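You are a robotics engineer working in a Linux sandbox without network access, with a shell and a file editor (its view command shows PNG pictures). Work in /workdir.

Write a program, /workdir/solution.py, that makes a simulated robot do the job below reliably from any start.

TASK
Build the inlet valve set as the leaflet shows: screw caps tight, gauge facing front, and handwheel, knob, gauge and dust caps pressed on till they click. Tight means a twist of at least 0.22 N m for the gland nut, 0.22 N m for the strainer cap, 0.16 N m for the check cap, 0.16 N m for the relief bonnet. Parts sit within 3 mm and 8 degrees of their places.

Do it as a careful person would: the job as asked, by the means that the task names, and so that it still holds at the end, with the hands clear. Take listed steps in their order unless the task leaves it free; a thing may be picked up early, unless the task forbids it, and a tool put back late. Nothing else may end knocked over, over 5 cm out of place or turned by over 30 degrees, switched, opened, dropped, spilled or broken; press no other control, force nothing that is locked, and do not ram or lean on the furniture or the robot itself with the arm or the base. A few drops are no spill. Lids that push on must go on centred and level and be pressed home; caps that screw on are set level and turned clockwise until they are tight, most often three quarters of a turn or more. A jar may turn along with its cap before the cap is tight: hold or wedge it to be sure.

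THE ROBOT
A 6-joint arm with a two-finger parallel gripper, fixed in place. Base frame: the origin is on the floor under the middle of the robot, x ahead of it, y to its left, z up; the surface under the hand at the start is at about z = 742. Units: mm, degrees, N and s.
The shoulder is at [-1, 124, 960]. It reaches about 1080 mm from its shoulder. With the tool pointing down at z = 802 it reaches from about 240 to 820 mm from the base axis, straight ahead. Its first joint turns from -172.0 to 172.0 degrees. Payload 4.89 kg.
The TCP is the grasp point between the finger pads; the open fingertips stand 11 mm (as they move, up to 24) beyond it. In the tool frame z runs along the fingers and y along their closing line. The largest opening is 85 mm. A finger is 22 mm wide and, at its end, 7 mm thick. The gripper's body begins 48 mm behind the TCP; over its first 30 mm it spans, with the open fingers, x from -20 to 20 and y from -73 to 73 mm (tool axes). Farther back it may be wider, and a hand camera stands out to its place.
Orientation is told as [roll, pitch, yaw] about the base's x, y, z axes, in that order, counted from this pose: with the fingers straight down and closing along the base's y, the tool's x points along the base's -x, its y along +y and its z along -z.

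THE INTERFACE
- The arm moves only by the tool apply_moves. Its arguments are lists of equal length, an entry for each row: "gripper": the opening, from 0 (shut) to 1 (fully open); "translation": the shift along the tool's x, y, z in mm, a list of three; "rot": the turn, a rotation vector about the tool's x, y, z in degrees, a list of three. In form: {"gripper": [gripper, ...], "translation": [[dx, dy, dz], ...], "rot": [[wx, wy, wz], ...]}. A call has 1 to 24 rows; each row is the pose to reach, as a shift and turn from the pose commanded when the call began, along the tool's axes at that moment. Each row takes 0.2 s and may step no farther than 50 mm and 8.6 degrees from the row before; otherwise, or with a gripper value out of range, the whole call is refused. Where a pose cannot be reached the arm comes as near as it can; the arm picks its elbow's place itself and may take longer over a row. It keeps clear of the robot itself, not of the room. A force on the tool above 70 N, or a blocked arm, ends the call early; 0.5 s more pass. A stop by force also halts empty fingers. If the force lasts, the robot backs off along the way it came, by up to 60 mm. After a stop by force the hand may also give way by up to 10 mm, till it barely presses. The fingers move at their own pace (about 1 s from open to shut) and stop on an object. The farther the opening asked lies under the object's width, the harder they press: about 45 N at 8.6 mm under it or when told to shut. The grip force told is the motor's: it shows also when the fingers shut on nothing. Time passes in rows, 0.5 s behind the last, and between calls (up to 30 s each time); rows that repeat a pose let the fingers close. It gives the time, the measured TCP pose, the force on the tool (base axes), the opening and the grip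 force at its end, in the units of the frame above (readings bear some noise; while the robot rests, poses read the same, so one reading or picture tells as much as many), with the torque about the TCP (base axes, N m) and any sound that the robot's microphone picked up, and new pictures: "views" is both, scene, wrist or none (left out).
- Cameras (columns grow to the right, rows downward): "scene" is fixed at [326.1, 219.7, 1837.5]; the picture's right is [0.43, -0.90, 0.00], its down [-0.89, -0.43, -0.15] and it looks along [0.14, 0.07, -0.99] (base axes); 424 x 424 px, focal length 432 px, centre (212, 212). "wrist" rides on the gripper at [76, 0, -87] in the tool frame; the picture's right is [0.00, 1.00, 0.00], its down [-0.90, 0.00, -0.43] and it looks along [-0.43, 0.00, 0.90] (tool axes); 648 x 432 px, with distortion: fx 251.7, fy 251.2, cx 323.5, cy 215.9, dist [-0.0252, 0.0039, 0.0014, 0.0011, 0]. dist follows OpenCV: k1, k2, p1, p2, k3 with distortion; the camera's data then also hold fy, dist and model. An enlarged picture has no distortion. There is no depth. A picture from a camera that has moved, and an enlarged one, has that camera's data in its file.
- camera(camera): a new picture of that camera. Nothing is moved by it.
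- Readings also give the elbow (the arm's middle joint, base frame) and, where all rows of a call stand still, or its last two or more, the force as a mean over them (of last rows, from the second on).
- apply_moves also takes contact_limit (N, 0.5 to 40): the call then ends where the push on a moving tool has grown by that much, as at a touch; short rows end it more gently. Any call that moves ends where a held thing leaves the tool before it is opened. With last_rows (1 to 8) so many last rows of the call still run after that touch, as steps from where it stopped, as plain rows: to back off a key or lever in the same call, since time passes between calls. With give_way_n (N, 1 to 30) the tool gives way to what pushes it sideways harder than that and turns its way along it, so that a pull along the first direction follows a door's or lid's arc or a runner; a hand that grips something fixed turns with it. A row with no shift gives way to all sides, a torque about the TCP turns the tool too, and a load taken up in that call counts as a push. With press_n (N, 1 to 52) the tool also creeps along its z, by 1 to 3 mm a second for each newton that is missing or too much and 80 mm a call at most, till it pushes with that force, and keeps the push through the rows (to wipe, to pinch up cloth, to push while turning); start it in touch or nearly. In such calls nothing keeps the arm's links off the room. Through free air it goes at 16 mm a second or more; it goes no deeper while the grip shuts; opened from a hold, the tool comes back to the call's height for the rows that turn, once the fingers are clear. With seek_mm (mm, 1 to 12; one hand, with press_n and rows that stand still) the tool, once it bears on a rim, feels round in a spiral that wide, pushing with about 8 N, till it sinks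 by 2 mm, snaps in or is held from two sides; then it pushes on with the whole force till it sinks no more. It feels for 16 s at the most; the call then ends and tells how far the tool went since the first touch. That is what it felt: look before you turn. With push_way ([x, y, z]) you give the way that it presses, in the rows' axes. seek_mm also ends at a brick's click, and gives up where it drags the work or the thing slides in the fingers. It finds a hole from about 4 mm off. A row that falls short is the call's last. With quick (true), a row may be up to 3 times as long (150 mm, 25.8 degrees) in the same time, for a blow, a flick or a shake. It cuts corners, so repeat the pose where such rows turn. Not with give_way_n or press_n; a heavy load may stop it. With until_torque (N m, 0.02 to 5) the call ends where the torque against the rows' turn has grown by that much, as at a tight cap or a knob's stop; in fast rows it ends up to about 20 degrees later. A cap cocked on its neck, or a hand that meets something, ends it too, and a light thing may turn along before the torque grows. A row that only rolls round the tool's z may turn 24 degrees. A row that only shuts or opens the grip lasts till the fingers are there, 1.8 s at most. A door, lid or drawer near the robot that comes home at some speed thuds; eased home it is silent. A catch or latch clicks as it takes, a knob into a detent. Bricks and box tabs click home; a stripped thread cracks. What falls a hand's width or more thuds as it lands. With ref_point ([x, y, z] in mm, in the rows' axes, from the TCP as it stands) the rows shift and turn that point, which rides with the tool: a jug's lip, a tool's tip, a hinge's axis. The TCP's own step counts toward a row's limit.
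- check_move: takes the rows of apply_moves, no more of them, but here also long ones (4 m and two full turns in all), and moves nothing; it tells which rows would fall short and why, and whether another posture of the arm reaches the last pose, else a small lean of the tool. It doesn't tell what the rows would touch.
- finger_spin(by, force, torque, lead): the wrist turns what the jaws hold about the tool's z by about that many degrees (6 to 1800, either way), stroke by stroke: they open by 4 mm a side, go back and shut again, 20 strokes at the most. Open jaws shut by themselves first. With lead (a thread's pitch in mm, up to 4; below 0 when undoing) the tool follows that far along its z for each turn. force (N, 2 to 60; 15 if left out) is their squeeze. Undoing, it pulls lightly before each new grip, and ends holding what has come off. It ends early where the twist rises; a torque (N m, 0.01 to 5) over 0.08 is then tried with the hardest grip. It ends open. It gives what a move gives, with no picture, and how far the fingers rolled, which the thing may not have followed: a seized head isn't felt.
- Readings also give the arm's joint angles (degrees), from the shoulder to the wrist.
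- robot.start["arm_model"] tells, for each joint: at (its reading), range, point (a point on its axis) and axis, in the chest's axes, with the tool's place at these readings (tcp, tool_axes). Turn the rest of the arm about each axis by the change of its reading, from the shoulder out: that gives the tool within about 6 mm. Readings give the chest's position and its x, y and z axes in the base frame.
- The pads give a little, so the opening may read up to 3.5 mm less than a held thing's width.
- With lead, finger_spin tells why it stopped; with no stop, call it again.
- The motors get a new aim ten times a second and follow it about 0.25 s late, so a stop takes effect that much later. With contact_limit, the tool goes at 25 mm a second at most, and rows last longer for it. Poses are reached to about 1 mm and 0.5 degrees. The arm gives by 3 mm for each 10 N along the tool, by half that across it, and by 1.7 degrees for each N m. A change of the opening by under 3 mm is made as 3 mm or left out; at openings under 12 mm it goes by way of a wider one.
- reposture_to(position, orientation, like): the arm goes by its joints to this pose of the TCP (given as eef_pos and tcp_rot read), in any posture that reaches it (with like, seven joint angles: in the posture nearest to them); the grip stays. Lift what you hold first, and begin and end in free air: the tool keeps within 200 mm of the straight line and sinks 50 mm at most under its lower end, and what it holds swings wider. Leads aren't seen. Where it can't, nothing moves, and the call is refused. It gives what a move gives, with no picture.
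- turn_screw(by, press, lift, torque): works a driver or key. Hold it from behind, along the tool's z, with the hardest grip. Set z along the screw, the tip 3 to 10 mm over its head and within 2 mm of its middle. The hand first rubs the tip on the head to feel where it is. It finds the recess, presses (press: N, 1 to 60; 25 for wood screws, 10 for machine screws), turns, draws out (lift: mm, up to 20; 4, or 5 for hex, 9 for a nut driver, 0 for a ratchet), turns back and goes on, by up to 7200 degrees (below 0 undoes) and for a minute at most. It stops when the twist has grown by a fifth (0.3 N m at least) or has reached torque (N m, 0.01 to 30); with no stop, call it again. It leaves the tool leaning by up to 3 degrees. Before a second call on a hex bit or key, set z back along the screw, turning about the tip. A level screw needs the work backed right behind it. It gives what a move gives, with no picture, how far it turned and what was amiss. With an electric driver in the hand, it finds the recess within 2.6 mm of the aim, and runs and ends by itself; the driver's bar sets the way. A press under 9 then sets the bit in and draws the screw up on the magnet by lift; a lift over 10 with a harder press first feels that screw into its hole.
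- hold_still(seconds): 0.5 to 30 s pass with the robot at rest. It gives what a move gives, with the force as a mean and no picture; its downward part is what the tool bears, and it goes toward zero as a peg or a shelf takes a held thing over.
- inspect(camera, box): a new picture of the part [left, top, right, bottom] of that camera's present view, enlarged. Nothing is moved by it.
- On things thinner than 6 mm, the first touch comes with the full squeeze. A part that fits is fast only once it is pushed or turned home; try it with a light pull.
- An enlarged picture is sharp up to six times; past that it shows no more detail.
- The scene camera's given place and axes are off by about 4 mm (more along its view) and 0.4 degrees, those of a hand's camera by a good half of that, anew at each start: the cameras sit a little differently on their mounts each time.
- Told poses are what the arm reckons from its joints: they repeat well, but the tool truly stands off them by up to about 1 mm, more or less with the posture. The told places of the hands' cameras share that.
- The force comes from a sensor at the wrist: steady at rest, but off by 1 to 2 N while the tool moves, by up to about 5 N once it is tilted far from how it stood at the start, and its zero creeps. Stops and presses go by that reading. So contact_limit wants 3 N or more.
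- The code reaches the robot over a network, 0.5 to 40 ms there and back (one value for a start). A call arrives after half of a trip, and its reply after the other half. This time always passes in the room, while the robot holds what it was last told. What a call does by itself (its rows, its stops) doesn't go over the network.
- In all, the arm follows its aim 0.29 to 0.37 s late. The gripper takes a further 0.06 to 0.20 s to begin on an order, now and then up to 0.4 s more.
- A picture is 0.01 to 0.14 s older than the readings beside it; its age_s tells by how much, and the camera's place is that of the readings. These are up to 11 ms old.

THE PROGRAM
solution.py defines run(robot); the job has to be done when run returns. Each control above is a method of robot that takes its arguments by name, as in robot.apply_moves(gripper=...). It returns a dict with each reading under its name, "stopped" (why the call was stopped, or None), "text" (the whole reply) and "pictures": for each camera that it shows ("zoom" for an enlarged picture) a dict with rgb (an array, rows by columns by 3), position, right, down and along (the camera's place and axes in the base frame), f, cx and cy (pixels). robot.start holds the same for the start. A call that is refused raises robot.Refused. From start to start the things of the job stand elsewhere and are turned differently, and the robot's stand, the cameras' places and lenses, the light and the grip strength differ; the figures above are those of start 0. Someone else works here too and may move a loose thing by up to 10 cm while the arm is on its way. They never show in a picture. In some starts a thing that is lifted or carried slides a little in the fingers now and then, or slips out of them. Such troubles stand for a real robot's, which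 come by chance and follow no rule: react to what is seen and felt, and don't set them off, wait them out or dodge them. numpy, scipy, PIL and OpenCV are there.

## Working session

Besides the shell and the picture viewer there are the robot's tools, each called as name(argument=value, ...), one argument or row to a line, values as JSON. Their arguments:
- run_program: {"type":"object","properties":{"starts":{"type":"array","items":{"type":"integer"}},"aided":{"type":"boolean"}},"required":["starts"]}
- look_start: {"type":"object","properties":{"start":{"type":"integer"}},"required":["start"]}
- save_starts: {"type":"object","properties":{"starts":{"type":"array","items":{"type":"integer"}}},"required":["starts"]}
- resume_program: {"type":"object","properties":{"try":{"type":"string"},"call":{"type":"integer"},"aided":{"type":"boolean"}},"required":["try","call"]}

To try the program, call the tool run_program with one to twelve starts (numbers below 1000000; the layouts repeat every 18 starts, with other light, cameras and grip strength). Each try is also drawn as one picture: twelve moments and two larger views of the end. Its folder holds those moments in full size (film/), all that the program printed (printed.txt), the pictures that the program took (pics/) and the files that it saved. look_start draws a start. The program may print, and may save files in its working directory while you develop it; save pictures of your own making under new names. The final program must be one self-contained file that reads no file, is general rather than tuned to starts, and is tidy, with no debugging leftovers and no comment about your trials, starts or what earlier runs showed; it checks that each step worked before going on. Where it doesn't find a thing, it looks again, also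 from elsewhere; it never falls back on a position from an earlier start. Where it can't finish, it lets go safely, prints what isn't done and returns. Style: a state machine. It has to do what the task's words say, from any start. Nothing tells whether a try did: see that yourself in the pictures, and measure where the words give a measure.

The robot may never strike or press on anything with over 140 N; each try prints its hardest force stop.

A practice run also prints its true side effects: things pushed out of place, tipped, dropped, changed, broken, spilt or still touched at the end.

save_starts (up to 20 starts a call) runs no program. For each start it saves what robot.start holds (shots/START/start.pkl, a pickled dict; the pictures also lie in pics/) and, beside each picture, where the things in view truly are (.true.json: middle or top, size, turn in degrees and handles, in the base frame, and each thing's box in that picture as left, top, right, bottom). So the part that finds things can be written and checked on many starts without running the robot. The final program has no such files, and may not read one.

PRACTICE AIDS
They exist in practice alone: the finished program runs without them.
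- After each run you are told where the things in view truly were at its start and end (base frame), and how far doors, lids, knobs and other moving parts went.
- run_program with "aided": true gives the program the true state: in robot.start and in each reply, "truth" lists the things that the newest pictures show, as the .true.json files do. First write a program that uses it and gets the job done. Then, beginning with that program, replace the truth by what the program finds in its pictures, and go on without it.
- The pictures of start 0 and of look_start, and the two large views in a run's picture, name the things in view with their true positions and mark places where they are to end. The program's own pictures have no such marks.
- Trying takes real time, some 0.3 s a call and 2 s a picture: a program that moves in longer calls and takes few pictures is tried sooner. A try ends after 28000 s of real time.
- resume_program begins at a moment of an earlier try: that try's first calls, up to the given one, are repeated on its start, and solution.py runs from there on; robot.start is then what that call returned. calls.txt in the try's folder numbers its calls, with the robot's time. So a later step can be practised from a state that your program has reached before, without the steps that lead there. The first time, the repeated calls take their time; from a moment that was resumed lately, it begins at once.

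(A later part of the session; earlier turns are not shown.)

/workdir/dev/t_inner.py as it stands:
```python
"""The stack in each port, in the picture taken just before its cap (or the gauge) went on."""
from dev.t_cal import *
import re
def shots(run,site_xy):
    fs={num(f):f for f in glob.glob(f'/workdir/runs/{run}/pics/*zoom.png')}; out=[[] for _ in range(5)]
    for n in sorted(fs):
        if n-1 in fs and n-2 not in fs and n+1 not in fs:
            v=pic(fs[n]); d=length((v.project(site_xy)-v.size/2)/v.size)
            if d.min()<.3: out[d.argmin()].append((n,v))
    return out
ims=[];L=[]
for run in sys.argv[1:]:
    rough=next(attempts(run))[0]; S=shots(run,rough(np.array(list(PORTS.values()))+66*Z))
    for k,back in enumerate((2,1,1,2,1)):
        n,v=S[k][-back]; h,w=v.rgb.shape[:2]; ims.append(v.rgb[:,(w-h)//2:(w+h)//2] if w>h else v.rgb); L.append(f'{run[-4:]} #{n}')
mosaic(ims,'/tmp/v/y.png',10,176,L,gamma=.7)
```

resume_program(
  try="024_start15",
  call=79,
)

```text
start 15: the program ran to its end; ended at 194 s after 27 calls; force stops 0; side effects: none; picture: runs/048_start15/film.png
truly, at the start (base frame, mm): seat bush middle [248.0, 557.0, 766.0], turned -169.0 degrees; tap spindle middle [179.0, 540.0, 784.0], turned 176.0 degrees; strainer basket middle [375.0, 509.0, 775.0], turned 21.0 degrees; fibre seal middle [365.0, 440.0, 770.0], turned -44.0 degrees; fibre seal middle [508.0, 300.0, 770.0], turned -44.0 degrees; check poppet middle [204.0, 730.0, 756.0], turned -137.0 degrees; check spring middle [394.0, 621.0, 772.0], turned -44.0 degrees; relief piston middle [416.0, 253.0, 772.0], turned -175.0 degrees; relief spring middle [650.0, 309.0, 775.0], turned -130.0 degrees; spring collar middle [688.0, 334.0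, 771.0], turned -44.0 degrees; gland nut middle [336.0, 347.0, 767.0], turned -2.0 degrees; tap handwheel middle [294.0, 719.0, 765.0], turned -44.0 degrees; strainer cap middle [358.0, 655.0, 777.0], turned -162.0 degrees; check cap middle [396.0, 392.0, 778.0], turned 113.0 degrees; relief bonnet middle [529.0, 231.0, 776.0], turned 170.0 degrees; test knob middle [683.0, 129.0, 766.0], turned -44.0 degrees
truly, at the end (base frame, mm): seat bush middle [450.0, 573.0, 814.0], turned -146.0 degrees; tap spindle middle [179.0, 540.0, 784.0], turned 176.0 degrees; strainer basket middle [375.0, 510.0, 775.0], turned 21.0 degrees; fibre seal middle [365.0, 440.0, 770.0], turned -44.0 degrees; fibre seal middle [508.0, 300.0, 770.0], turned -44.0 degrees; check poppet middle [204.0, 730.0, 756.0], turned -137.0 degrees; check spring middle [394.0, 621.0, 772.0], turned -44.0 degrees; relief piston middle [416.0, 253.0, 772.0], turned -175.0 degrees; relief spring middle [650.0, 309.0, 775.0], turned -130.0 degrees; spring collar middle [688.0, 334.0, 771.0], turned -44.0 degrees; gland nut middle [336.0, 347.0, 767.0], turned -2.0 degrees; tap handwheel middle [294.0, 719.0, 765.0], turned -44.0 degrees; strainer cap middle [358.0, 655.0, 777.0], turned -162.0 degrees; check cap middle [396.0, 392.0, 778.0], turned 113.0 degrees; relief bonnet middle [529.0, 231.0, 776.0], turned 170.0 degrees; test knob middle [683.0, 129.0, 766.0], turned -44.0 degrees
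seat bush: it lies in a nook
```

```bash
cd /workdir; ./build resume=024_start16:PICK:"check poppet":1 stop=LOCATE:"relief piston"
```

```text
call 344
```

resume_program(
  try="024_start16",
  call=344,
)

```text
start 16: the program ran to its end; ended at 1003 s after 157 calls; force stops 0; side effects: none; picture: runs/049_start16/film.png
truly, at the start (base frame, mm): seat bush middle [268.0, 464.0, 748.0], turned 142.0 degrees; tap spindle middle [325.0, 664.0, 778.0], turned 87.0 degrees; strainer basket middle [505.0, 691.0, 769.0], turned -18.0 degrees; fibre seal middle [419.0, 454.0, 764.0], turned -41.0 degrees; fibre seal middle [569.0, 322.0, 764.0], turned -41.0 degrees; check poppet middle [189.0, 645.0, 757.0], turned -117.0 degrees; check spring middle [462.0, 682.0, 766.0], turned -48.0 degrees; relief piston middle [466.0, 299.0, 766.0], turned 132.0 degrees; relief spring middle [726.0, 99.0, 769.0], turned -164.0 degrees; spring collar middle [747.0, 365.0, 765.0], turned -41.0 degrees; gland nut middle [226.0, 582.0, 767.0], turned 79.0 degrees; tap handwheel middle [334.0, 728.0, 759.0], turned -41.0 degrees; strainer cap middle [386.0, 682.0, 771.0], turned -41.0 degrees; check cap middle [504.0, 369.0, 772.0], turned -131.0 degrees; relief bonnet middle [565.0, 125.0, 758.0], turned 61.0 degrees; test knob middle [753.0, 160.0, 760.0], turned -41.0 degrees
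truly, at the end (base frame, mm): seat bush middle [497.0, 591.0, 808.0], turned 169.0 degrees; tap spindle middle [325.0, 664.0, 778.0], turned 87.0 degrees; fibre seal middle [419.0, 454.0, 764.0], turned -41.0 degrees; fibre seal middle [569.0, 322.0, 764.0], turned -41.0 degrees; relief piston middle [466.0, 299.0, 766.0], turned 132.0 degrees; relief spring middle [726.0, 99.0, 769.0], turned -164.0 degrees; spring collar middle [747.0, 365.0, 765.0], turned -41.0 degrees; gland nut middle [226.0, 582.0, 767.0], turned 79.0 degrees; tap handwheel middle [334.0, 728.0, 759.0], turned -41.0 degrees; strainer cap middle [546.0, 548.0, 823.0], turned -39.0 degrees; check cap middle [596.0, 504.0, 824.0], turned -126.0 degrees; relief bonnet middle [565.0, 125.0, 758.0], turned 61.0 degrees; test knob middle [753.0, 160.0, 760.0], turned -41.0 degrees; pressure gauge middle [852.0, 273.0, 795.0], turned -41.0 degrees; dust cap middle [279.0, 689.0, 761.0], turned -137.0 degrees; dust cap middle [700.0, 207.0, 761.0], turned -41.0 degrees
check poppet: it lies in a nook
check poppet: it lies in a nook
The valve set is built.
```

```bash
cd /workdir; ./build final; for r in runs/047* runs/048* runs/049*; do echo $r; grep "^==" $r/trace.txt | cut -c1-120; done
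```

```text
runs/047_start1
== PICK check poppet #2 t=351 [ 34.  -33.5  17.8] ax[ 66.6  16.5 -16.1]
== MAKE_ROOM check poppet #2 t=351 [ 34.  -33.5  17.8] ax[ 66.6  16.5 -16.1]
== DRAG check poppet #2 t=351 [ 34.  -33.5  17.8] ax[ 66.6  16.5 -16.1]
== LOCATE check poppet #6 t=377 [ 34.  -56.   17.8] ax[ 66.6  16.5 -16.1]
== PICK check poppet #10 t=383 [ 45.  -45.5  16.9] ax[ 68.3  15.4 -14.9]
== SET_DOWN check poppet #16 t=398 
== LOCATE check poppet #22 t=411 [ 145.6 -201.1    9.5] ax[16.8 73.2 -0. ]
== PICK check poppet #26 t=416 [ 146.8 -202.1   10.1] ax[16.7 73.3 -0. ]
== SET_DOWN check poppet #32 t=430 
== LOCATE check poppet #38 t=442 [ 149.9 -184.9    0.3] ax[ 0.2  0.1 89.8]
== PICK check poppet #42 t=449 [ 149.7 -184.8   -0.2] ax[ 0.  0. 90.]
== INSERT check poppet #48 t=461 
== RELEASE check poppet #53 t=472 
== VERIFY check poppet #55 t=475 [ 0.4  0.6 47.6] ax[ 0.1  0.  89.9]
== NEXT_STEP check poppet #59 t=481 [ 0.1  0.6 48. ] ax[ 0.2  0.1 89.8]
== LOCATE check spring #59 t=481 [-164.1   79.6    0. ] ax[ 0.  0. 90.]
== PICK check spring #63 t=487 [-164.1   79.    -0.2] ax[ 0.  0. 90.]
== INSERT check spring #69 t=497 
== RELEASE check spring #75 t=510 
== VERIFY check spring #77 t=513 [ 0.6  1.2 57.6] ax[ 0.  -0.1 89.9]
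== NEXT_STEP check spring #81 t=517 [ 0.2  0.6 58. ] ax[ 0.1 -0.  89.9]
== LOCATE strainer cap #81 t=517 [-275.5   -4.3   -0.7] ax[ 0.  0. 90.]
== PICK strainer cap #85 t=522 [-275.1   -5.4    0.6] ax[ 0.  0. 90.]
== INSERT strainer cap #91 t=533 
== SCREW strainer cap #97 t=546 
== VERIFY strainer cap #106 t=650 [-66.4   0.2  56.1] ax[ 0.3 -0.1 89.7]
== NEXT_STEP strainer cap #110 t=653 [-65.9  -0.5  51.7] ax[-0.2  0.4 89.6]
== VERIFY check spring #110 t=653 [ 0.2  0.6 58. ] ax[ 0.1 -0.  89.9]
== NEXT_STEP check spring #114 t=658 [ 0.4  0.2 58.1] ax[-0.   0.1 89.9]
== LOCATE check cap #114 t=658 [ -29.  -165.1    0.9] ax[ 0.  0. 90.]
== PICK check cap #118 t=663 [ -29.  -165.2   -0.2] ax[ 0.  0. 90.]
== INSERT check cap #124 t=674 
== SCREW check cap #129 t=685 
== VERIFY check cap #136 t=784 [-0.1  0.  55.8] ax[ 0.   0.1 89.9]
== NEXT_STEP check cap #140 t=788 [ 0.1 -0.5 52.1] ax[-0.1  0.4 89.6]
== PARK check cap #140 t=788 [ 0.1 -0.5 52.1] ax[-0.1  0.4 89.6]
runs/048_start15
== PICK seat bush #2 t=133 [-135.1  -36.9   15.1] ax[80. 10.  0.]
== MAKE_ROOM seat bush #2 t=133 [-135.1  -36.9   15.1] ax[80. 10.  0.]
== DRAG seat bush #2 t=133 [-135.1  -36.9   15.1] ax[80. 10.  0.]
== LOCATE seat bush #6 t=158 [-148.3  -55.1   15.1] ax[80. 10.  0.]
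== PICK seat bush #10 t=164 [-142.2  -43.9    5.1] ax[ 0.  0. 90.]
== INSERT seat bush #16 t=175 
== RELEASE seat bush #21 t=185 
== VERIFY seat bush #23 t=189 [-132.1    0.3   55.5] ax[ 0.1  0.1 89.8]
== NEXT_STEP seat bush #27 t=194 [-131.5   -0.6   47.6] ax[-0.   0.3 89.7]
== LOCATE strainer basket #27 t=194 [-140.7  -97.8    1.4] ax[ 0.  0. 90.]
runs/049_start16
== PICK check poppet #2 t=539 [-56.1 -29.   17.3] ax[-67.5 -16.3 -15.1]
== MAKE_ROOM check poppet #2 t=539 [-56.1 -29.   17.3] ax[-67.5 -16.3 -15.1]
== DRAG check poppet #2 t=539 [-56.1 -29.   17.3] ax[-67.5 -16.3 -15.1]
== LOCATE check poppet #6 t=568 [-34.7 -36.   17.3] ax[-67.5 -16.3 -15.1]
== PICK check poppet #10 t=574 [-55.3 -32.5  16.9] ax[-72.4  -9.5 -14.7]
== MAKE_ROOM check poppet #10 t=574 [-55.3 -32.5  16.9] ax[-72.4  -9.5 -14.7]
== DRAG check poppet #10 t=574 [-55.3 -32.5  16.9] ax[-72.4  -9.5 -14.7]
== LOCATE check poppet #15 t=604 [-48.4 -53.8  16.9] ax[-72.4  -9.5 -14.7]
== PICK check poppet #19 t=608 [-49.9 -49.9  15.1] ax[-80.2  -9.8   0. ]
== SET_DOWN check poppet #26 t=625 
== LOCATE check poppet #32 t=635 [ -29.7 -103.7   10.5] ax[-68.9 -21.1  -0.1]
== PICK check poppet #36 t=641 [ -29.9 -101.3   10.4] ax[-68.9 -21.1  -0.1]
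== SET_DOWN check poppet #45 t=658 
== LOCATE check poppet #51 t=670 [ -44.4 -170.3    0.9] ax[-0.1  0.3 89.7]
== PICK check poppet #55 t=675 [ -43.8 -170.2    0.1] ax[ 0.  0. 90.]
== INSERT check poppet #61 t=685 
== RELEASE check poppet #66 t=694 
== VERIFY check poppet #68 t=697 [-0.4  0.5 47.8] ax[ 0.1 -0.2 89.8]
== NEXT_STEP check poppet #72 t=701 [-0.5  0.4 48.2] ax[-0.1  0.1 89.9]
== LOCATE check spring #72 t=701 [-218.8   45.7   -0.1] ax[ 0.  0. 90.]
== PICK check spring #76 t=705 [-217.9   45.3    0.2] ax[ 0.  0. 90.]
== INSERT check spring #84 t=717 
== RELEASE check spring #90 t=730 
== VERIFY check spring #92 t=733 [-0.   0.9 58.3] ax[-0.2 -0.  89.8]
== NEXT_STEP check spring #96 t=737 [ 0.2  0.6 58. ] ax[ 0.   0.1 89.9]
== LOCATE strainer cap #96 t=737 [-275.    -4.2    0.2] ax[ 0.  0. 90.]
== PICK strainer cap #100 t=741 [-274.8   -4.6   -0.1] ax[ 0.  0. 90.]
== INSERT strainer cap #106 t=752 
== SCREW strainer cap #112 t=765 
== VERIFY strainer cap #119 t=862 [-66.    0.1  55.7] ax[ 0.1 -0.1 89.8]
== NEXT_STEP strainer cap #123 t=866 [-66.   -0.1  51.5] ax[-0.1  0.3 89.7]
== VERIFY check spring #123 t=866 [ 0.2  0.6 58. ] ax[ 0.   0.1 89.9]
== NEXT_STEP check spring #127 t=870 [ 0.2  0.6 58. ] ax[ 0.   0.1 89.9]
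== LOCATE check cap #127 t=870 [  19.8 -162.     1.1] ax[ 0.  0. 90.]
== PICK check cap #131 t=875 [  19.7 -162.    -0.2] ax[ 0.  0. 90.]
== INSERT check cap #137 t=886 
== SCREW check cap #143 t=897 
== VERIFY check cap #152 t=995 [-0.7  0.3 56. ] ax[-0.  -0.3 89.7]
== NEXT_STEP check cap #156 t=999 [ 0.  -0.2 51.6] ax[-0.   0.5 89.5]
== PARK check cap #156 t=999 [ 0.  -0.2 51.6] ax[-0.   0.5 89.5]
```

```bash
cd /workdir; ./build final; md5sum solution.py; awk 'length>120' solution.py | wc -l; grep -n "open(\|pickle\|truth" solution.py; cp solution.py dev/solution_$(md5sum solution.py | cut -c1-4).py; diff dev/solution_3b50.py solution.py
```

```text
2a76bb3be36244e1ed2b8064897c44df  solution.py
0
974a975,976
> CAMERA_ON_TOOL = np.array([76.0, 0, -87])
> 
998c1000,1004
<         self.stretch = length(self.housings[2] - self.SHOULDER)
---
>         span = self.housings[2] - self.SHOULDER
>         self.stretch = length(span)
>         cosine = (self.UPPER_ARM ** 2 + self.stretch ** 2 - self.FOREARM ** 2) / (2 * self.UPPER_ARM * self.stretch)
>         self.backward = np.degrees(np.arccos(min(cosine, 1))) - angle_between(span, Z)
>         self.elbow = self.SHOULDER + turn(-self.backward * side) @ Z * self.UPPER_ARM
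1002,1004c1008,1012
<         cosine = (self.UPPER_ARM ** 2 + self.stretch ** 2 - self.FOREARM ** 2) / (2 * self.UPPER_ARM * self.stretch)
<         backward = np.degrees(np.arccos(min(cosine, 1))) - angle_between(self.housings[2] - self.SHOULDER, Z)
<         return self.radius < 265 or self.stretch < 160 or backward > 14
---
>         return self.radius < 265 or self.stretch < 160 or self.backward > 14
> 
>     def from_forearm(self, points):
>         """The least distance of some points from the forearm's axis."""
>         return length(np.linspace(self.elbow, self.housings[2], 40)[:, None] - points).min()
1018a1027
>     """Whether the arm gets to a tool pose, and keeps the gripper and the camera clear of its own forearm there."""
1020c1029,1031
<     return wrist.stretch < 790 and abs(wrist.spin(tool.R)) < 168 and not wrist.cramped()
---
>     return (wrist.stretch < 790 and abs(wrist.spin(tool.R)) < 168 and not wrist.cramped()
>             and wrist.from_forearm(tool(np.linspace(-150 * Z, -50 * Z, 11))) > 122
>             and wrist.from_forearm(tool(CAMERA_ON_TOOL)) > 80)
1219c1230
<                       [76, 0, -87] + ball_skin(33)])
---
>                       CAMERA_ON_TOOL + ball_skin(33)])
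```

run_program(
  starts=[3606,3607,3608,3609,3610,3611],
)

```text
start 3606: the program ran to its end; ended at 1330 s after 615 calls; force stops 0; side effects: none; picture: runs/050_start3606/film.png
truly, at the start (base frame, mm): seat bush middle [244.0, 426.0, 758.0], turned -113.0 degrees; tap spindle middle [210.0, 456.0, 776.0], turned -160.0 degrees; strainer basket middle [451.0, 609.0, 767.0], turned 10.0 degrees; fibre seal middle [279.0, 465.0, 762.0], turned -38.0 degrees; fibre seal middle [436.0, 341.0, 762.0], turned -38.0 degrees; check poppet middle [99.0, 543.0, 767.0], turned 74.0 degrees; check spring middle [491.0, 601.0, 764.0], turned -61.0 degrees; relief piston middle [429.0, 228.0, 764.0], turned 170.0 degrees; relief spring middle [380.0, 270.0, 755.0], turned -8.0 degrees; spring collar middle [611.0, 393.0, 763.0], turned -38.0 degrees; gland nut middle [77.0, 640.0, 765.0], turned 66.0 degrees; tap handwheel middle [180.0, 735.0, 757.0], turned -38.0 degrees; strainer cap middle [235.0, 691.0, 769.0], turned -38.0 degrees; check cap middle [308.0, 419.0, 770.0], turned -133.0 degrees; relief bonnet middle [691.0, 261.0, 768.0], turned -5.0 degrees; test knob middle [642.0, 176.0, 758.0], turned -118.0 degrees
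truly, at the end (base frame, mm): fibre seal middle [557.0, 442.0, 819.0], turned -38.0 degrees; gland nut middle [351.0, 607.0, 816.0], turned 57.0 degrees; tap handwheel middle [351.0, 607.0, 857.0], turned -39.0 degrees; strainer cap middle [403.0, 566.0, 821.0], turned -42.0 degrees; check cap middle [454.0, 525.0, 822.0], turned -127.0 degrees; relief bonnet middle [506.0, 484.0, 834.0], turned 154.0 degrees; test knob middle [506.0, 484.0, 865.0], turned -118.0 degrees; pressure gauge middle [557.0, 443.0, 846.0], turned -38.0 degrees; dust cap middle [348.0, 550.0, 801.0], turned -23.0 degrees; dust cap middle [503.0, 427.0, 801.0], turned -38.0 degrees; valve body middle [447.0, 515.0, 783.0], turned -39.0 degrees; valve kit board middle [417.0, 477.0, 753.0], turned -38.0 degrees; valve set leaflet middle [703.0, 663.0, 871.0], turned -42.0 degrees
The valve set is built.

start 3607: the program ran to its end; ended at 1357 s after 639 calls; force stops 0; side effects: none; picture: runs/050_start3607/film.png
truly, at the start (base frame, mm): seat bush middle [101.0, 478.0, 761.0], turned 44.0 degrees; tap spindle middle [90.0, 632.0, 779.0], turned -60.0 degrees; strainer basket middle [333.0, 409.0, 770.0], turned -131.0 degrees; fibre seal middle [260.0, 406.0, 765.0], turned -40.0 degrees; fibre seal middle [413.0, 276.0, 765.0], turned -40.0 degrees; check poppet middle [172.0, 350.0, 758.0], turned 159.0 degrees; relief piston middle [420.0, 329.0, 779.0], turned 132.0 degrees; relief spring middle [467.0, 189.0, 770.0], turned -161.0 degrees; spring collar middle [590.0, 322.0, 766.0], turned -40.0 degrees; gland nut middle [156.0, 531.0, 767.0], turned -159.0 degrees; tap handwheel middle [171.0, 679.0, 760.0], turned -40.0 degrees; strainer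 cap middle [231.0, 612.0, 772.0], turned -82.0 degrees; check cap middle [321.0, 345.0, 772.0], turned 125.0 degrees; relief bonnet middle [602.0, 265.0, 771.0], turned 68.0 degrees; test knob middle [599.0, 117.0, 761.0], turned -40.0 degrees; pressure gauge middle [696.0, 232.0, 796.0], turned -40.0 degrees
truly, at the end (base frame, mm): fibre seal middle [537.0, 374.0, 822.0], turned -40.0 degrees; gland nut middle [337.0, 544.0, 819.0], turned -169.0 degrees; tap handwheel middle [336.0, 544.0, 860.0], turned -40.0 degrees; strainer cap middle [387.0, 502.0, 823.0], turned -84.0 degrees; check cap middle [437.0, 459.0, 824.0], turned 136.0 degrees; relief bonnet middle [487.0, 416.0, 837.0], turned 152.0 degrees; test knob middle [487.0, 416.0, 868.0], turned -40.0 degrees; pressure gauge middle [538.0, 373.0, 849.0], turned -40.0 degrees; dust cap middle [332.0, 488.0, 804.0], turned 128.0 degrees; dust cap middle [483.0, 360.0, 804.0], turned 52.0 degrees; valve body middle [429.0, 450.0, 786.0], turned -40.0 degrees; valve kit board middle [398.0, 413.0, 756.0], turned -40.0 degrees; valve set leaflet middle [685.0, 609.0, 874.0], turned -39.0 degrees
spring collar, INSERT: the part slipped out of the fingers
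The valve set is built.

start 3608: the program ran to its end; ended at 1460 s after 703 calls; force stops 0; side effects: none; picture: runs/050_start3608/film.png
truly, at the start (base frame, mm): seat bush middle [261.0, 430.0, 765.0], turned -3.0 degrees; tap spindle middle [226.0, 664.0, 754.0], turned 176.0 degrees; strainer basket middle [622.0, 398.0, 774.0], turned -77.0 degrees; fibre seal middle [354.0, 341.0, 768.0], turned -53.0 degrees; fibre seal middle [475.0, 182.0, 768.0], turned -53.0 degrees; check poppet middle [129.0, 547.0, 762.0], turned 86.0 degrees; check spring middle [429.0, 331.0, 771.0], turned 93.0 degrees; relief piston middle [425.0, 110.0, 771.0], turned -45.0 degrees; relief spring middle [625.0, 53.0, 773.0], turned -146.0 degrees; spring collar middle [658.0, 190.0, 770.0], turned -53.0 degrees; gland nut middle [180.0, 506.0, 771.0], turned 171.0 degrees; tap handwheel middle [324.0, 627.0, 764.0], turned -53.0 degrees; strainer cap middle [376.0, 552.0, 775.0], turned 8.0 degrees; check cap middle [414.0, 262.0, 776.0], turned -53.0 degrees; relief bonnet middle [388.0, 169.0, 770.0], turned -143.0 degrees; test knob middle [624.0, -13.0, 765.0], turned -53.0 degrees
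truly, at the end (base frame, mm): fibre seal middle [618.0, 251.0, 825.0], turned -52.0 degrees; gland nut middle [458.0, 461.0, 823.0], turned 164.0 degrees; tap handwheel middle [458.0, 461.0, 864.0], turned -53.0 degrees; strainer cap middle [498.0, 408.0, 827.0], turned 1.0 degrees; check cap middle [538.0, 356.0, 828.0], turned -46.0 degrees; relief bonnet middle [578.0, 304.0, 840.0], turned 72.0 degrees; test knob middle [578.0, 304.0, 872.0], turned -52.0 degrees; pressure gauge middle [618.0, 251.0, 853.0], turned -52.0 degrees; dust cap middle [442.0, 407.0, 808.0], turned -152.0 degrees; dust cap middle [562.0, 249.0, 808.0], turned -53.0 degrees; valve body middle [529.0, 349.0, 790.0], turned -53.0 degrees; valve kit board middle [490.0, 319.0, 760.0], turned -53.0 degrees; valve set leaflet middle [807.0, 452.0, 878.0], turned -55.0 degrees
test knob, PICK: the part has moved
blue dust cap, INSERT: the part slipped out of the fingers
The valve set is built.

start 3609: the program ran to its end; ended at 1364 s after 657 calls; force stops 0; side effects: none; picture: runs/050_start3609/film.png
truly, at the start (base frame, mm): seat bush middle [410.0, 366.0, 759.0], turned -10.0 degrees; tap spindle middle [369.0, 401.0, 777.0], turned 128.0 degrees; strainer basket middle [759.0, 366.0, 768.0], turned 89.0 degrees; fibre seal middle [498.0, 335.0, 762.0], turned -54.0 degrees; fibre seal middle [614.0, 172.0, 762.0], turned -54.0 degrees; check poppet middle [475.0, 508.0, 768.0], turned -70.0 degrees; check spring middle [613.0, 276.0, 765.0], turned -144.0 degrees; relief piston middle [747.0, 113.0, 777.0], turned -62.0 degrees; relief spring middle [646.0, 232.0, 767.0], turned -70.0 degrees; spring collar middle [798.0, 174.0, 764.0], turned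 -54.0 degrees; gland nut middle [414.0, 508.0, 765.0], turned -60.0 degrees; tap handwheel middle [458.0, 627.0, 758.0], turned -176.0 degrees; strainer cap middle [518.0, 564.0, 769.0], turned -54.0 degrees; check cap middle [556.0, 254.0, 770.0], turned -54.0 degrees; relief bonnet middle [662.0, 18.0, 768.0], turned 47.0 degrees; test knob middle [757.0, -27.0, 759.0], turned -54.0 degrees
truly, at the end (base frame, mm): fibre seal middle [759.0, 237.0, 819.0], turned -54.0 degrees; gland nut middle [606.0, 452.0, 816.0], turned -69.0 degrees; tap handwheel middle [607.0, 452.0, 858.0], turned -175.0 degrees; strainer cap middle [644.0, 398.0, 821.0], turned -60.0 degrees; check cap middle [683.0, 344.0, 822.0], turned -49.0 degrees; relief bonnet middle [721.0, 291.0, 834.0], turned -145.0 degrees; test knob middle [721.0, 291.0, 865.0], turned -55.0 degrees; pressure gauge middle [760.0, 237.0, 846.0], turned -54.0 degrees; dust cap middle [588.0, 398.0, 802.0], turned -73.0 degrees; dust cap middle [703.0, 237.0, 802.0], turned -54.0 degrees; valve body middle [673.0, 337.0, 784.0], turned -54.0 degrees; valve kit board middle [634.0, 309.0, 754.0], turned -54.0 degrees; valve set leaflet middle [964.0, 403.0, 871.0], turned -50.0 degrees
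filter seal, PICK: the part slipped out of the fingers
The valve set is built.

start 3610: the program ran to its end; ended at 1559 s after 765 calls; force stops 0; side effects: none; picture: runs/050_start3610/film.png
truly, at the start (base frame, mm): seat bush middle [317.0, 490.0, 754.0], turned 161.0 degrees; tap spindle middle [409.0, 346.0, 760.0], turned 45.0 degrees; strainer basket middle [462.0, 442.0, 763.0], turned 149.0 degrees; fibre seal middle [522.0, 343.0, 758.0], turned -48.0 degrees; fibre seal middle [657.0, 195.0, 758.0], turned -48.0 degrees; check poppet middle [382.0, 509.0, 763.0], turned -67.0 degrees; check spring middle [623.0, 324.0, 760.0], turned -140.0 degrees; relief piston middle [636.0, 125.0, 772.0], turned 51.0 degrees; relief spring middle [694.0, 10.0, 751.0], turned -143.0 degrees; spring collar middle [839.0, 219.0, 759.0], turned -48.0 degrees; gland nut middle [360.0, 435.0, 760.0], turned -97.0 degrees; tap handwheel middle [467.0, 625.0, 753.0], turned -48.0 degrees; strainer cap middle [514.0, 573.0, 765.0], turned -48.0 degrees; check cap middle [589.0, 269.0, 765.0], turned -48.0 degrees; relief bonnet middle [725.0, 189.0, 764.0], turned 46.0 degrees; test knob middle [821.0, 34.0, 754.0], turned 34.0 degrees
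truly, at the end (base frame, mm): fibre seal middle [793.0, 276.0, 815.0], turned -18.0 degrees; gland nut middle [615.0, 471.0, 812.0], turned -115.0 degrees; tap handwheel middle [616.0, 472.0, 853.0], turned -46.0 degrees; strainer cap middle [660.0, 423.0, 816.0], turned -50.0 degrees; check cap middle [705.0, 374.0, 817.0], turned -43.0 degrees; relief bonnet middle [749.0, 325.0, 830.0], turned -73.0 degrees; test knob middle [749.0, 325.0, 861.0], turned 72.0 degrees; pressure gauge middle [794.0, 277.0, 842.0], turned -48.0 degrees; dust cap middle [604.0, 416.0, 797.0], turned -33.0 degrees; dust cap middle [737.0, 270.0, 797.0], turned -48.0 degrees; valve body middle [696.0, 366.0, 779.0], turned -48.0 degrees; valve kit board middle [660.0, 333.0, 749.0], turned -48.0 degrees; valve set leaflet middle [894.0, 505.0, 867.0], turned -50.0 degrees
strainer basket, INSERT: the part slipped out of the fingers
check poppet, INSERT: the part slipped out of the fingers
The valve set is built.

start 3611: the program ran to its end; ended at 1434 s after 689 calls; force stops 0; side effects: none; picture: runs/050_start3611/film.png
truly, at the start (base frame, mm): seat bush middle [363.0, 256.0, 749.0], turned -43.0 degrees; strainer basket middle [357.0, 444.0, 770.0], turned 9.0 degrees; fibre seal middle [354.0, 365.0, 765.0], turned -36.0 degrees; fibre seal middle [516.0, 249.0, 765.0], turned -36.0 degrees; check poppet middle [271.0, 550.0, 770.0], turned -140.0 degrees; check spring middle [511.0, 517.0, 767.0], turned 153.0 degrees; relief piston middle [775.0, 20.0, 749.0], turned -122.0 degrees; relief spring middle [472.0, 254.0, 770.0], turned -85.0 degrees; spring collar middle [689.0, 309.0, 766.0], turned -36.0 degrees; gland nut middle [157.0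, 448.0, 767.0], turned -124.0 degrees; tap handwheel middle [242.0, 630.0, 760.0], turned -36.0 degrees; strainer cap middle [299.0, 589.0, 772.0], turned -36.0 degrees; check cap middle [435.0, 307.0, 772.0], turned -36.0 degrees; relief bonnet middle [735.0, 261.0, 771.0], turned -59.0 degrees; test knob middle [717.0, 119.0, 761.0], turned -72.0 degrees; pressure gauge middle [802.0, 227.0, 796.0], turned -36.0 degrees
truly, at the end (base frame, mm): fibre seal middle [633.0, 357.0, 822.0], turned -6.0 degrees; gland nut middle [419.0, 510.0, 819.0], turned -135.0 degrees; tap handwheel middle [419.0, 511.0, 860.0], turned -36.0 degrees; strainer cap middle [472.0, 472.0, 823.0], turned -40.0 degrees; check cap middle [526.0, 433.0, 824.0], turned -30.0 degrees; relief bonnet middle [579.0, 395.0, 837.0], turned 108.0 degrees; test knob middle [579.0, 395.0, 868.0], turned -72.0 degrees; pressure gauge middle [633.0, 356.0, 849.0], turned -35.0 degrees; dust cap middle [419.0, 454.0, 804.0], turned -5.0 degrees; dust cap middle [579.0, 338.0, 804.0], turned 75.0 degrees; valve body middle [519.0, 423.0, 786.0], turned -36.0 degrees; valve kit board middle [490.0, 384.0, 756.0], turned -36.0 degrees; valve set leaflet middle [717.0, 632.0, 874.0], turned -37.0 degrees
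red dust cap, PICK: the fingers didn't close on the part as expected
The valve set is built.
```

```bash
cd /workdir; md5sum solution.py; ./py dev/t_inner.py $(ls runs | grep ^050)
```

```text
2a76bb3be36244e1ed2b8064897c44df  solution.py
```

View /tmp/v/y.png

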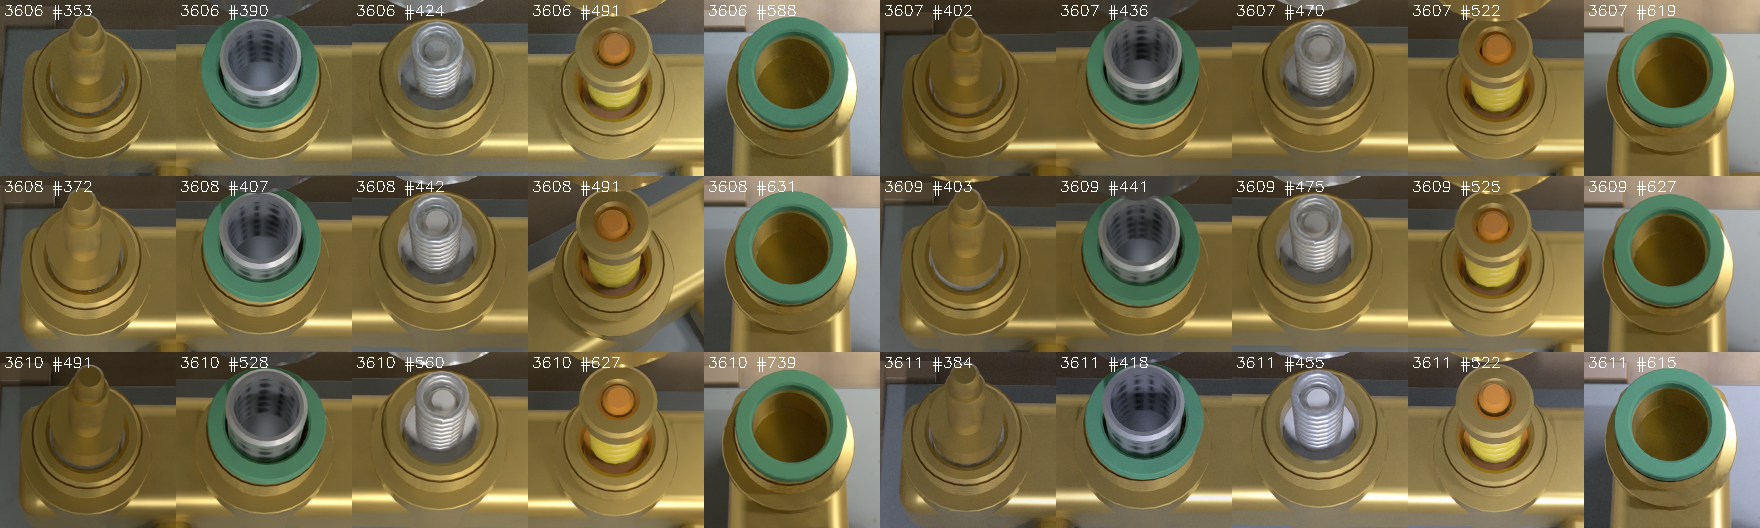

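run_program(
  starts=[3612,3613,3614,3615,3616,3617],
)

```text
start 3612: the program ran to its end; ended at 1401 s after 652 calls; force stops 0; side effects: none; picture: runs/051_start3612/film.png
truly, at the start (base frame, mm): seat bush middle [130.0, 616.0, 759.0], turned -4.0 degrees; tap spindle middle [234.0, 406.0, 765.0], turned -124.0 degrees; strainer basket middle [451.0, 637.0, 768.0], turned -49.0 degrees; fibre seal middle [328.0, 448.0, 763.0], turned -33.0 degrees; fibre seal middle [497.0, 340.0, 763.0], turned -33.0 degrees; check poppet middle [37.0, 502.0, 747.0], turned 143.0 degrees; check spring middle [391.0, 448.0, 765.0], turned 92.0 degrees; relief piston middle [625.0, 118.0, 747.0], turned 150.0 degrees; relief spring middle [734.0, 267.0, 768.0], turned -100.0 degrees; spring collar middle [666.0, 409.0, 764.0], turned -33.0 degrees; gland nut middle [173.0, 496.0, 766.0], turned -142.0 degrees; tap handwheel middle [203.0, 706.0, 758.0], turned -33.0 degrees; strainer cap middle [262.0, 669.0, 770.0], turned -33.0 degrees; check cap middle [413.0, 394.0, 771.0], turned -33.0 degrees; relief bonnet middle [484.0, 209.0, 757.0], turned -117.0 degrees; test knob middle [703.0, 207.0, 759.0], turned -33.0 degrees
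truly, at the end (base frame, mm): fibre seal middle [608.0, 453.0, 820.0], turned -33.0 degrees; gland nut middle [386.0, 596.0, 817.0], turned -158.0 degrees; tap handwheel middle [386.0, 596.0, 858.0], turned -33.0 degrees; strainer cap middle [442.0, 560.0, 822.0], turned -35.0 degrees; check cap middle [497.0, 525.0, 823.0], turned -28.0 degrees; relief bonnet middle [553.0, 489.0, 835.0], turned 141.0 degrees; test knob middle [553.0, 489.0, 866.0], turned -62.0 degrees; pressure gauge middle [608.0, 453.0, 847.0], turned -33.0 degrees; dust cap middle [389.0, 539.0, 803.0], turned -18.0 degrees; dust cap middle [555.0, 432.0, 803.0], turned 4.0 degrees; valve body middle [491.0, 514.0, 784.0], turned -33.0 degrees; valve kit board middle [464.0, 474.0, 754.0], turned -33.0 degrees; valve set leaflet middle [681.0, 710.0, 872.0], turned -38.0 degrees
The valve set is built.

start 3613: the program ran to its end; ended at 1656 s after 809 calls; force stops 0; side effects: none; picture: runs/051_start3613/film.png
truly, at the start (base frame, mm): seat bush middle [342.0, 337.0, 765.0], turned 75.0 degrees; tap spindle middle [224.0, 501.0, 753.0], turned 20.0 degrees; strainer basket middle [631.0, 390.0, 774.0], turned 87.0 degrees; fibre seal middle [448.0, 245.0, 768.0], turned -59.0 degrees; fibre seal middle [550.0, 73.0, 768.0], turned -59.0 degrees; check poppet middle [341.0, 238.0, 762.0], turned 53.0 degrees; check spring middle [549.0, 219.0, 771.0], turned 31.0 degrees; relief piston middle [470.0, -17.0, 752.0], turned -66.0 degrees; relief spring middle [552.0, -105.0, 752.0], turned 122.0 degrees; spring collar middle [733.0, 60.0, 770.0], turned -59.0 degrees; gland nut middle [268.0, 374.0, 765.0], turned 84.0 degrees; tap handwheel middle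 [451.0, 532.0, 764.0], turned -59.0 degrees; strainer cap middle [487.0, 472.0, 775.0], turned -59.0 degrees; check cap middle [485.0, 168.0, 776.0], turned 86.0 degrees; relief bonnet middle [711.0, -9.0, 774.0], turned -145.0 degrees; test knob middle [676.0, -137.0, 765.0], turned -59.0 degrees
truly, at the end (base frame, mm): fibre seal middle [700.0, 125.0, 825.0], turned -59.0 degrees; gland nut middle [566.0, 352.0, 822.0], turned 71.0 degrees; tap handwheel middle [566.0, 352.0, 864.0], turned -59.0 degrees; strainer cap middle [599.0, 295.0, 827.0], turned -68.0 degrees; check cap middle [633.0, 238.0, 828.0], turned 87.0 degrees; relief bonnet middle [667.0, 182.0, 840.0], turned -41.0 degrees; test knob middle [667.0, 182.0, 871.0], turned -59.0 degrees; pressure gauge middle [701.0, 125.0, 852.0], turned -59.0 degrees; dust cap middle [543.0, 300.0, 808.0], turned -44.0 degrees; dust cap middle [644.0, 130.0, 808.0], turned -117.0 degrees; valve body middle [623.0, 232.0, 790.0], turned -59.0 degrees; valve kit board middle [581.0, 208.0, 760.0], turned -59.0 degrees; valve set leaflet middle [806.0, 435.0, 877.0], turned -59.0 degrees
check poppet, INSERT: the part slipped out of the fingers
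strainer cap, INSERT: the part slipped out of the fingers
The valve set is built.

start 3614: the program ran to its end; ended at 1378 s after 645 calls; force stops 0; side effects: none; picture: runs/051_start3614/film.png
truly, at the start (base frame, mm): seat bush middle [276.0, 475.0, 742.0], turned 165.0 degrees; tap spindle middle [482.0, 481.0, 772.0], turned -84.0 degrees; strainer basket middle [637.0, 311.0, 763.0], turned -36.0 degrees; fibre seal middle [535.0, 341.0, 757.0], turned -49.0 degrees; fibre seal middle [666.0, 190.0, 757.0], turned -49.0 degrees; check poppet middle [445.0, 457.0, 763.0], turned 99.0 degrees; check spring middle [821.0, 360.0, 760.0], turned 72.0 degrees; relief piston middle [609.0, 75.0, 742.0], turned -50.0 degrees; relief spring middle [633.0, 154.0, 762.0], turned 127.0 degrees; spring collar middle [848.0, 210.0, 759.0], turned -49.0 degrees; gland nut middle [496.0, 283.0, 760.0], turned -102.0 degrees; tap handwheel middle [486.0, 624.0, 753.0], turned -49.0 degrees; strainer cap middle [532.0, 571.0, 764.0], turned -49.0 degrees; check cap middle [600.0, 266.0, 765.0], turned -49.0 degrees; relief bonnet middle [731.0, -17.0, 758.0], turned -19.0 degrees; test knob middle [828.0, 6.0, 754.0], turned -49.0 degrees
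truly, at the end (base frame, mm): fibre seal middle [805.0, 269.0, 814.0], turned -49.0 degrees; gland nut middle [631.0, 468.0, 812.0], turned -118.0 degrees; tap handwheel middle [631.0, 468.0, 853.0], turned -49.0 degrees; strainer cap middle [674.0, 418.0, 816.0], turned -51.0 degrees; check cap middle [718.0, 368.0, 817.0], turned -43.0 degrees; relief bonnet middle [761.0, 319.0, 829.0], turned 9.0 degrees; test knob middle [761.0, 319.0, 861.0], turned -49.0 degrees; pressure gauge middle [805.0, 269.0, 842.0], turned -48.0 degrees; dust cap middle [618.0, 413.0, 797.0], turned -34.0 degrees; dust cap middle [748.0, 264.0, 797.0], turned 91.0 degrees; valve body middle [709.0, 361.0, 779.0], turned -49.0 degrees; valve kit board middle [672.0, 328.0, 749.0], turned -49.0 degrees; valve set leaflet middle [990.0, 429.0, 867.0], turned -54.0 degrees
The valve set is built.

start 3615: the program ran to its end; ended at 1462 s after 699 calls; force stops 0; side effects: none; picture: runs/051_start3615/film.png
truly, at the start (base frame, mm): seat bush middle [248.0, 557.0, 750.0], turned -169.0 degrees; tap spindle middle [180.0, 540.0, 768.0], turned 176.0 degrees; strainer basket middle [375.0, 509.0, 759.0], turned 21.0 degrees; fibre seal middle [365.0, 440.0, 754.0], turned -44.0 degrees; fibre seal middle [508.0, 300.0, 754.0], turned -44.0 degrees; check poppet middle [204.0, 730.0, 740.0], turned -137.0 degrees; check spring middle [394.0, 621.0, 756.0], turned -44.0 degrees; relief piston middle [416.0, 253.0, 756.0], turned -175.0 degrees; relief spring middle [650.0, 309.0, 759.0], turned -130.0 degrees; spring collar middle [688.0, 334.0, 755.0], turned -44.0 degrees; gland nut middle [336.0, 347.0, 751.0], turned -2.0 degrees; tap handwheel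 middle [294.0, 718.0, 749.0], turned -44.0 degrees; strainer cap middle [358.0, 655.0, 761.0], turned -162.0 degrees; check cap middle [396.0, 392.0, 761.0], turned 113.0 degrees; relief bonnet middle [529.0, 231.0, 760.0], turned 170.0 degrees; test knob middle [683.0, 129.0, 750.0], turned -44.0 degrees
truly, at the end (base frame, mm): fibre seal middle [640.0, 388.0, 811.0], turned -44.0 degrees; gland nut middle [451.0, 574.0, 808.0], turned -9.0 degrees; tap handwheel middle [451.0, 574.0, 849.0], turned -44.0 degrees; strainer cap middle [498.0, 528.0, 812.0], turned -169.0 degrees; check cap middle [545.0, 481.0, 813.0], turned 116.0 degrees; relief bonnet middle [592.0, 435.0, 826.0], turned 50.0 degrees; test knob middle [592.0, 435.0, 857.0], turned -44.0 degrees; pressure gauge middle [639.0, 389.0, 838.0], turned -44.0 degrees; dust cap middle [442.0, 518.0, 793.0], turned -88.0 degrees; dust cap middle [584.0, 379.0, 793.0], turned -44.0 degrees; valve body middle [537.0, 473.0, 775.0], turned -44.0 degrees; valve kit board middle [503.0, 438.0, 745.0], turned -44.0 degrees; valve set leaflet middle [726.0, 652.0, 863.0], turned -38.0 degrees
check poppet, INSERT: the part slipped out of the fingers
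The valve set is built.

start 3616: the program ran to its end; ended at 1309 s after 602 calls; force stops 0; side effects: none; picture: runs/051_start3616/film.png
truly, at the start (base frame, mm): seat bush middle [268.0, 464.0, 747.0], turned 142.0 degrees; tap spindle middle [325.0, 664.0, 777.0], turned 87.0 degrees; strainer basket middle [505.0, 691.0, 768.0], turned -18.0 degrees; fibre seal middle [419.0, 454.0, 762.0], turned -41.0 degrees; fibre seal middle [569.0, 322.0, 762.0], turned -41.0 degrees; check poppet middle [189.0, 645.0, 756.0], turned -117.0 degrees; check spring middle [462.0, 682.0, 765.0], turned -48.0 degrees; relief piston middle [466.0, 299.0, 765.0], turned 132.0 degrees; relief spring middle [726.0, 99.0, 767.0], turned -164.0 degrees; spring collar middle [747.0, 365.0, 764.0], turned -41.0 degrees; gland nut middle [226.0, 582.0, 765.0], turned 79.0 degrees; tap handwheel middle [334.0, 728.0, 758.0], turned -41.0 degrees; strainer cap middle [386.0, 682.0, 769.0], turned -41.0 degrees; check cap middle [504.0, 369.0, 770.0], turned -131.0 degrees; relief bonnet middle [565.0, 125.0, 757.0], turned 61.0 degrees; test knob middle [753.0, 160.0, 759.0], turned -41.0 degrees
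truly, at the end (base frame, mm): fibre seal middle [696.0, 418.0, 819.0], turned -41.0 degrees; gland nut middle [498.0, 592.0, 816.0], turned 69.0 degrees; tap handwheel middle [498.0, 592.0, 858.0], turned -41.0 degrees; strainer cap middle [547.0, 548.0, 821.0], turned -43.0 degrees; check cap middle [597.0, 505.0, 822.0], turned -126.0 degrees; relief bonnet middle [646.0, 461.0, 834.0], turned 173.0 degrees; test knob middle [646.0, 461.0, 865.0], turned -41.0 degrees; pressure gauge middle [696.0, 418.0, 846.0], turned -41.0 degrees; dust cap middle [492.0, 536.0, 802.0], turned -122.0 degrees; dust cap middle [641.0, 405.0, 802.0], turned -41.0 degrees; valve body middle [589.0, 496.0, 784.0], turned -41.0 degrees; valve kit board middle [557.0, 459.0, 754.0], turned -41.0 degrees; valve set leaflet middle [810.0, 655.0, 871.0], turned -50.0 degrees
The valve set is built.

start 3617: the program ran to its end; ended at 1375 s after 671 calls; force stops 0; side effects: none; picture: runs/051_start3617/film.png
truly, at the start (base frame, mm): seat bush middle [461.0, 232.0, 753.0], turned 45.0 degrees; tap spindle middle [396.0, 433.0, 783.0], turned 175.0 degrees; strainer basket middle [581.0, 278.0, 774.0], turned 29.0 degrees; fibre seal middle [529.0, 303.0, 769.0], turned -59.0 degrees; fibre seal middle [631.0, 131.0, 769.0], turned -59.0 degrees; check poppet middle [466.0, 311.0, 774.0], turned -155.0 degrees; check spring middle [572.0, 362.0, 771.0], turned 107.0 degrees; relief piston middle [631.0, 47.0, 783.0], turned 65.0 degrees; relief spring middle [642.0, -63.0, 762.0], turned -160.0 degrees; spring collar middle [814.0, 117.0, 770.0], turned -59.0 degrees; gland nut middle [377.0, 492.0, 771.0], turned -90.0 degrees; tap handwheel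 middle [529.0, 602.0, 764.0], turned -55.0 degrees; strainer cap middle [569.0, 530.0, 776.0], turned -59.0 degrees; check cap middle [574.0, 196.0, 776.0], turned -78.0 degrees; relief bonnet middle [720.0, -136.0, 771.0], turned -59.0 degrees; test knob middle [756.0, -80.0, 765.0], turned -59.0 degrees
truly, at the end (base frame, mm): fibre seal middle [781.0, 182.0, 826.0], turned -59.0 degrees; gland nut middle [647.0, 410.0, 823.0], turned -101.0 degrees; tap handwheel middle [647.0, 410.0, 864.0], turned -57.0 degrees; strainer cap middle [681.0, 353.0, 827.0], turned -65.0 degrees; check cap middle [714.0, 296.0, 828.0], turned -68.0 degrees; relief bonnet middle [748.0, 239.0, 841.0], turned -143.0 degrees; test knob middle [748.0, 239.0, 872.0], turned -59.0 degrees; pressure gauge middle [782.0, 183.0, 853.0], turned -59.0 degrees; dust cap middle [624.0, 358.0, 808.0], turned -44.0 degrees; dust cap middle [725.0, 188.0, 808.0], turned -60.0 degrees; valve body middle [704.0, 290.0, 790.0], turned -59.0 degrees; valve kit board middle [662.0, 265.0, 760.0], turned -59.0 degrees; valve set leaflet middle [937.0, 425.0, 878.0], turned -63.0 degrees
spring collar, INSERT: the part slipped out of the fingers
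The valve set is built.
```

```bash
cd /workdir; md5sum solution.py; ./py dev/t_inner.py $(ls runs | grep ^051)
```

```text
2a76bb3be36244e1ed2b8064897c44df  solution.py
```

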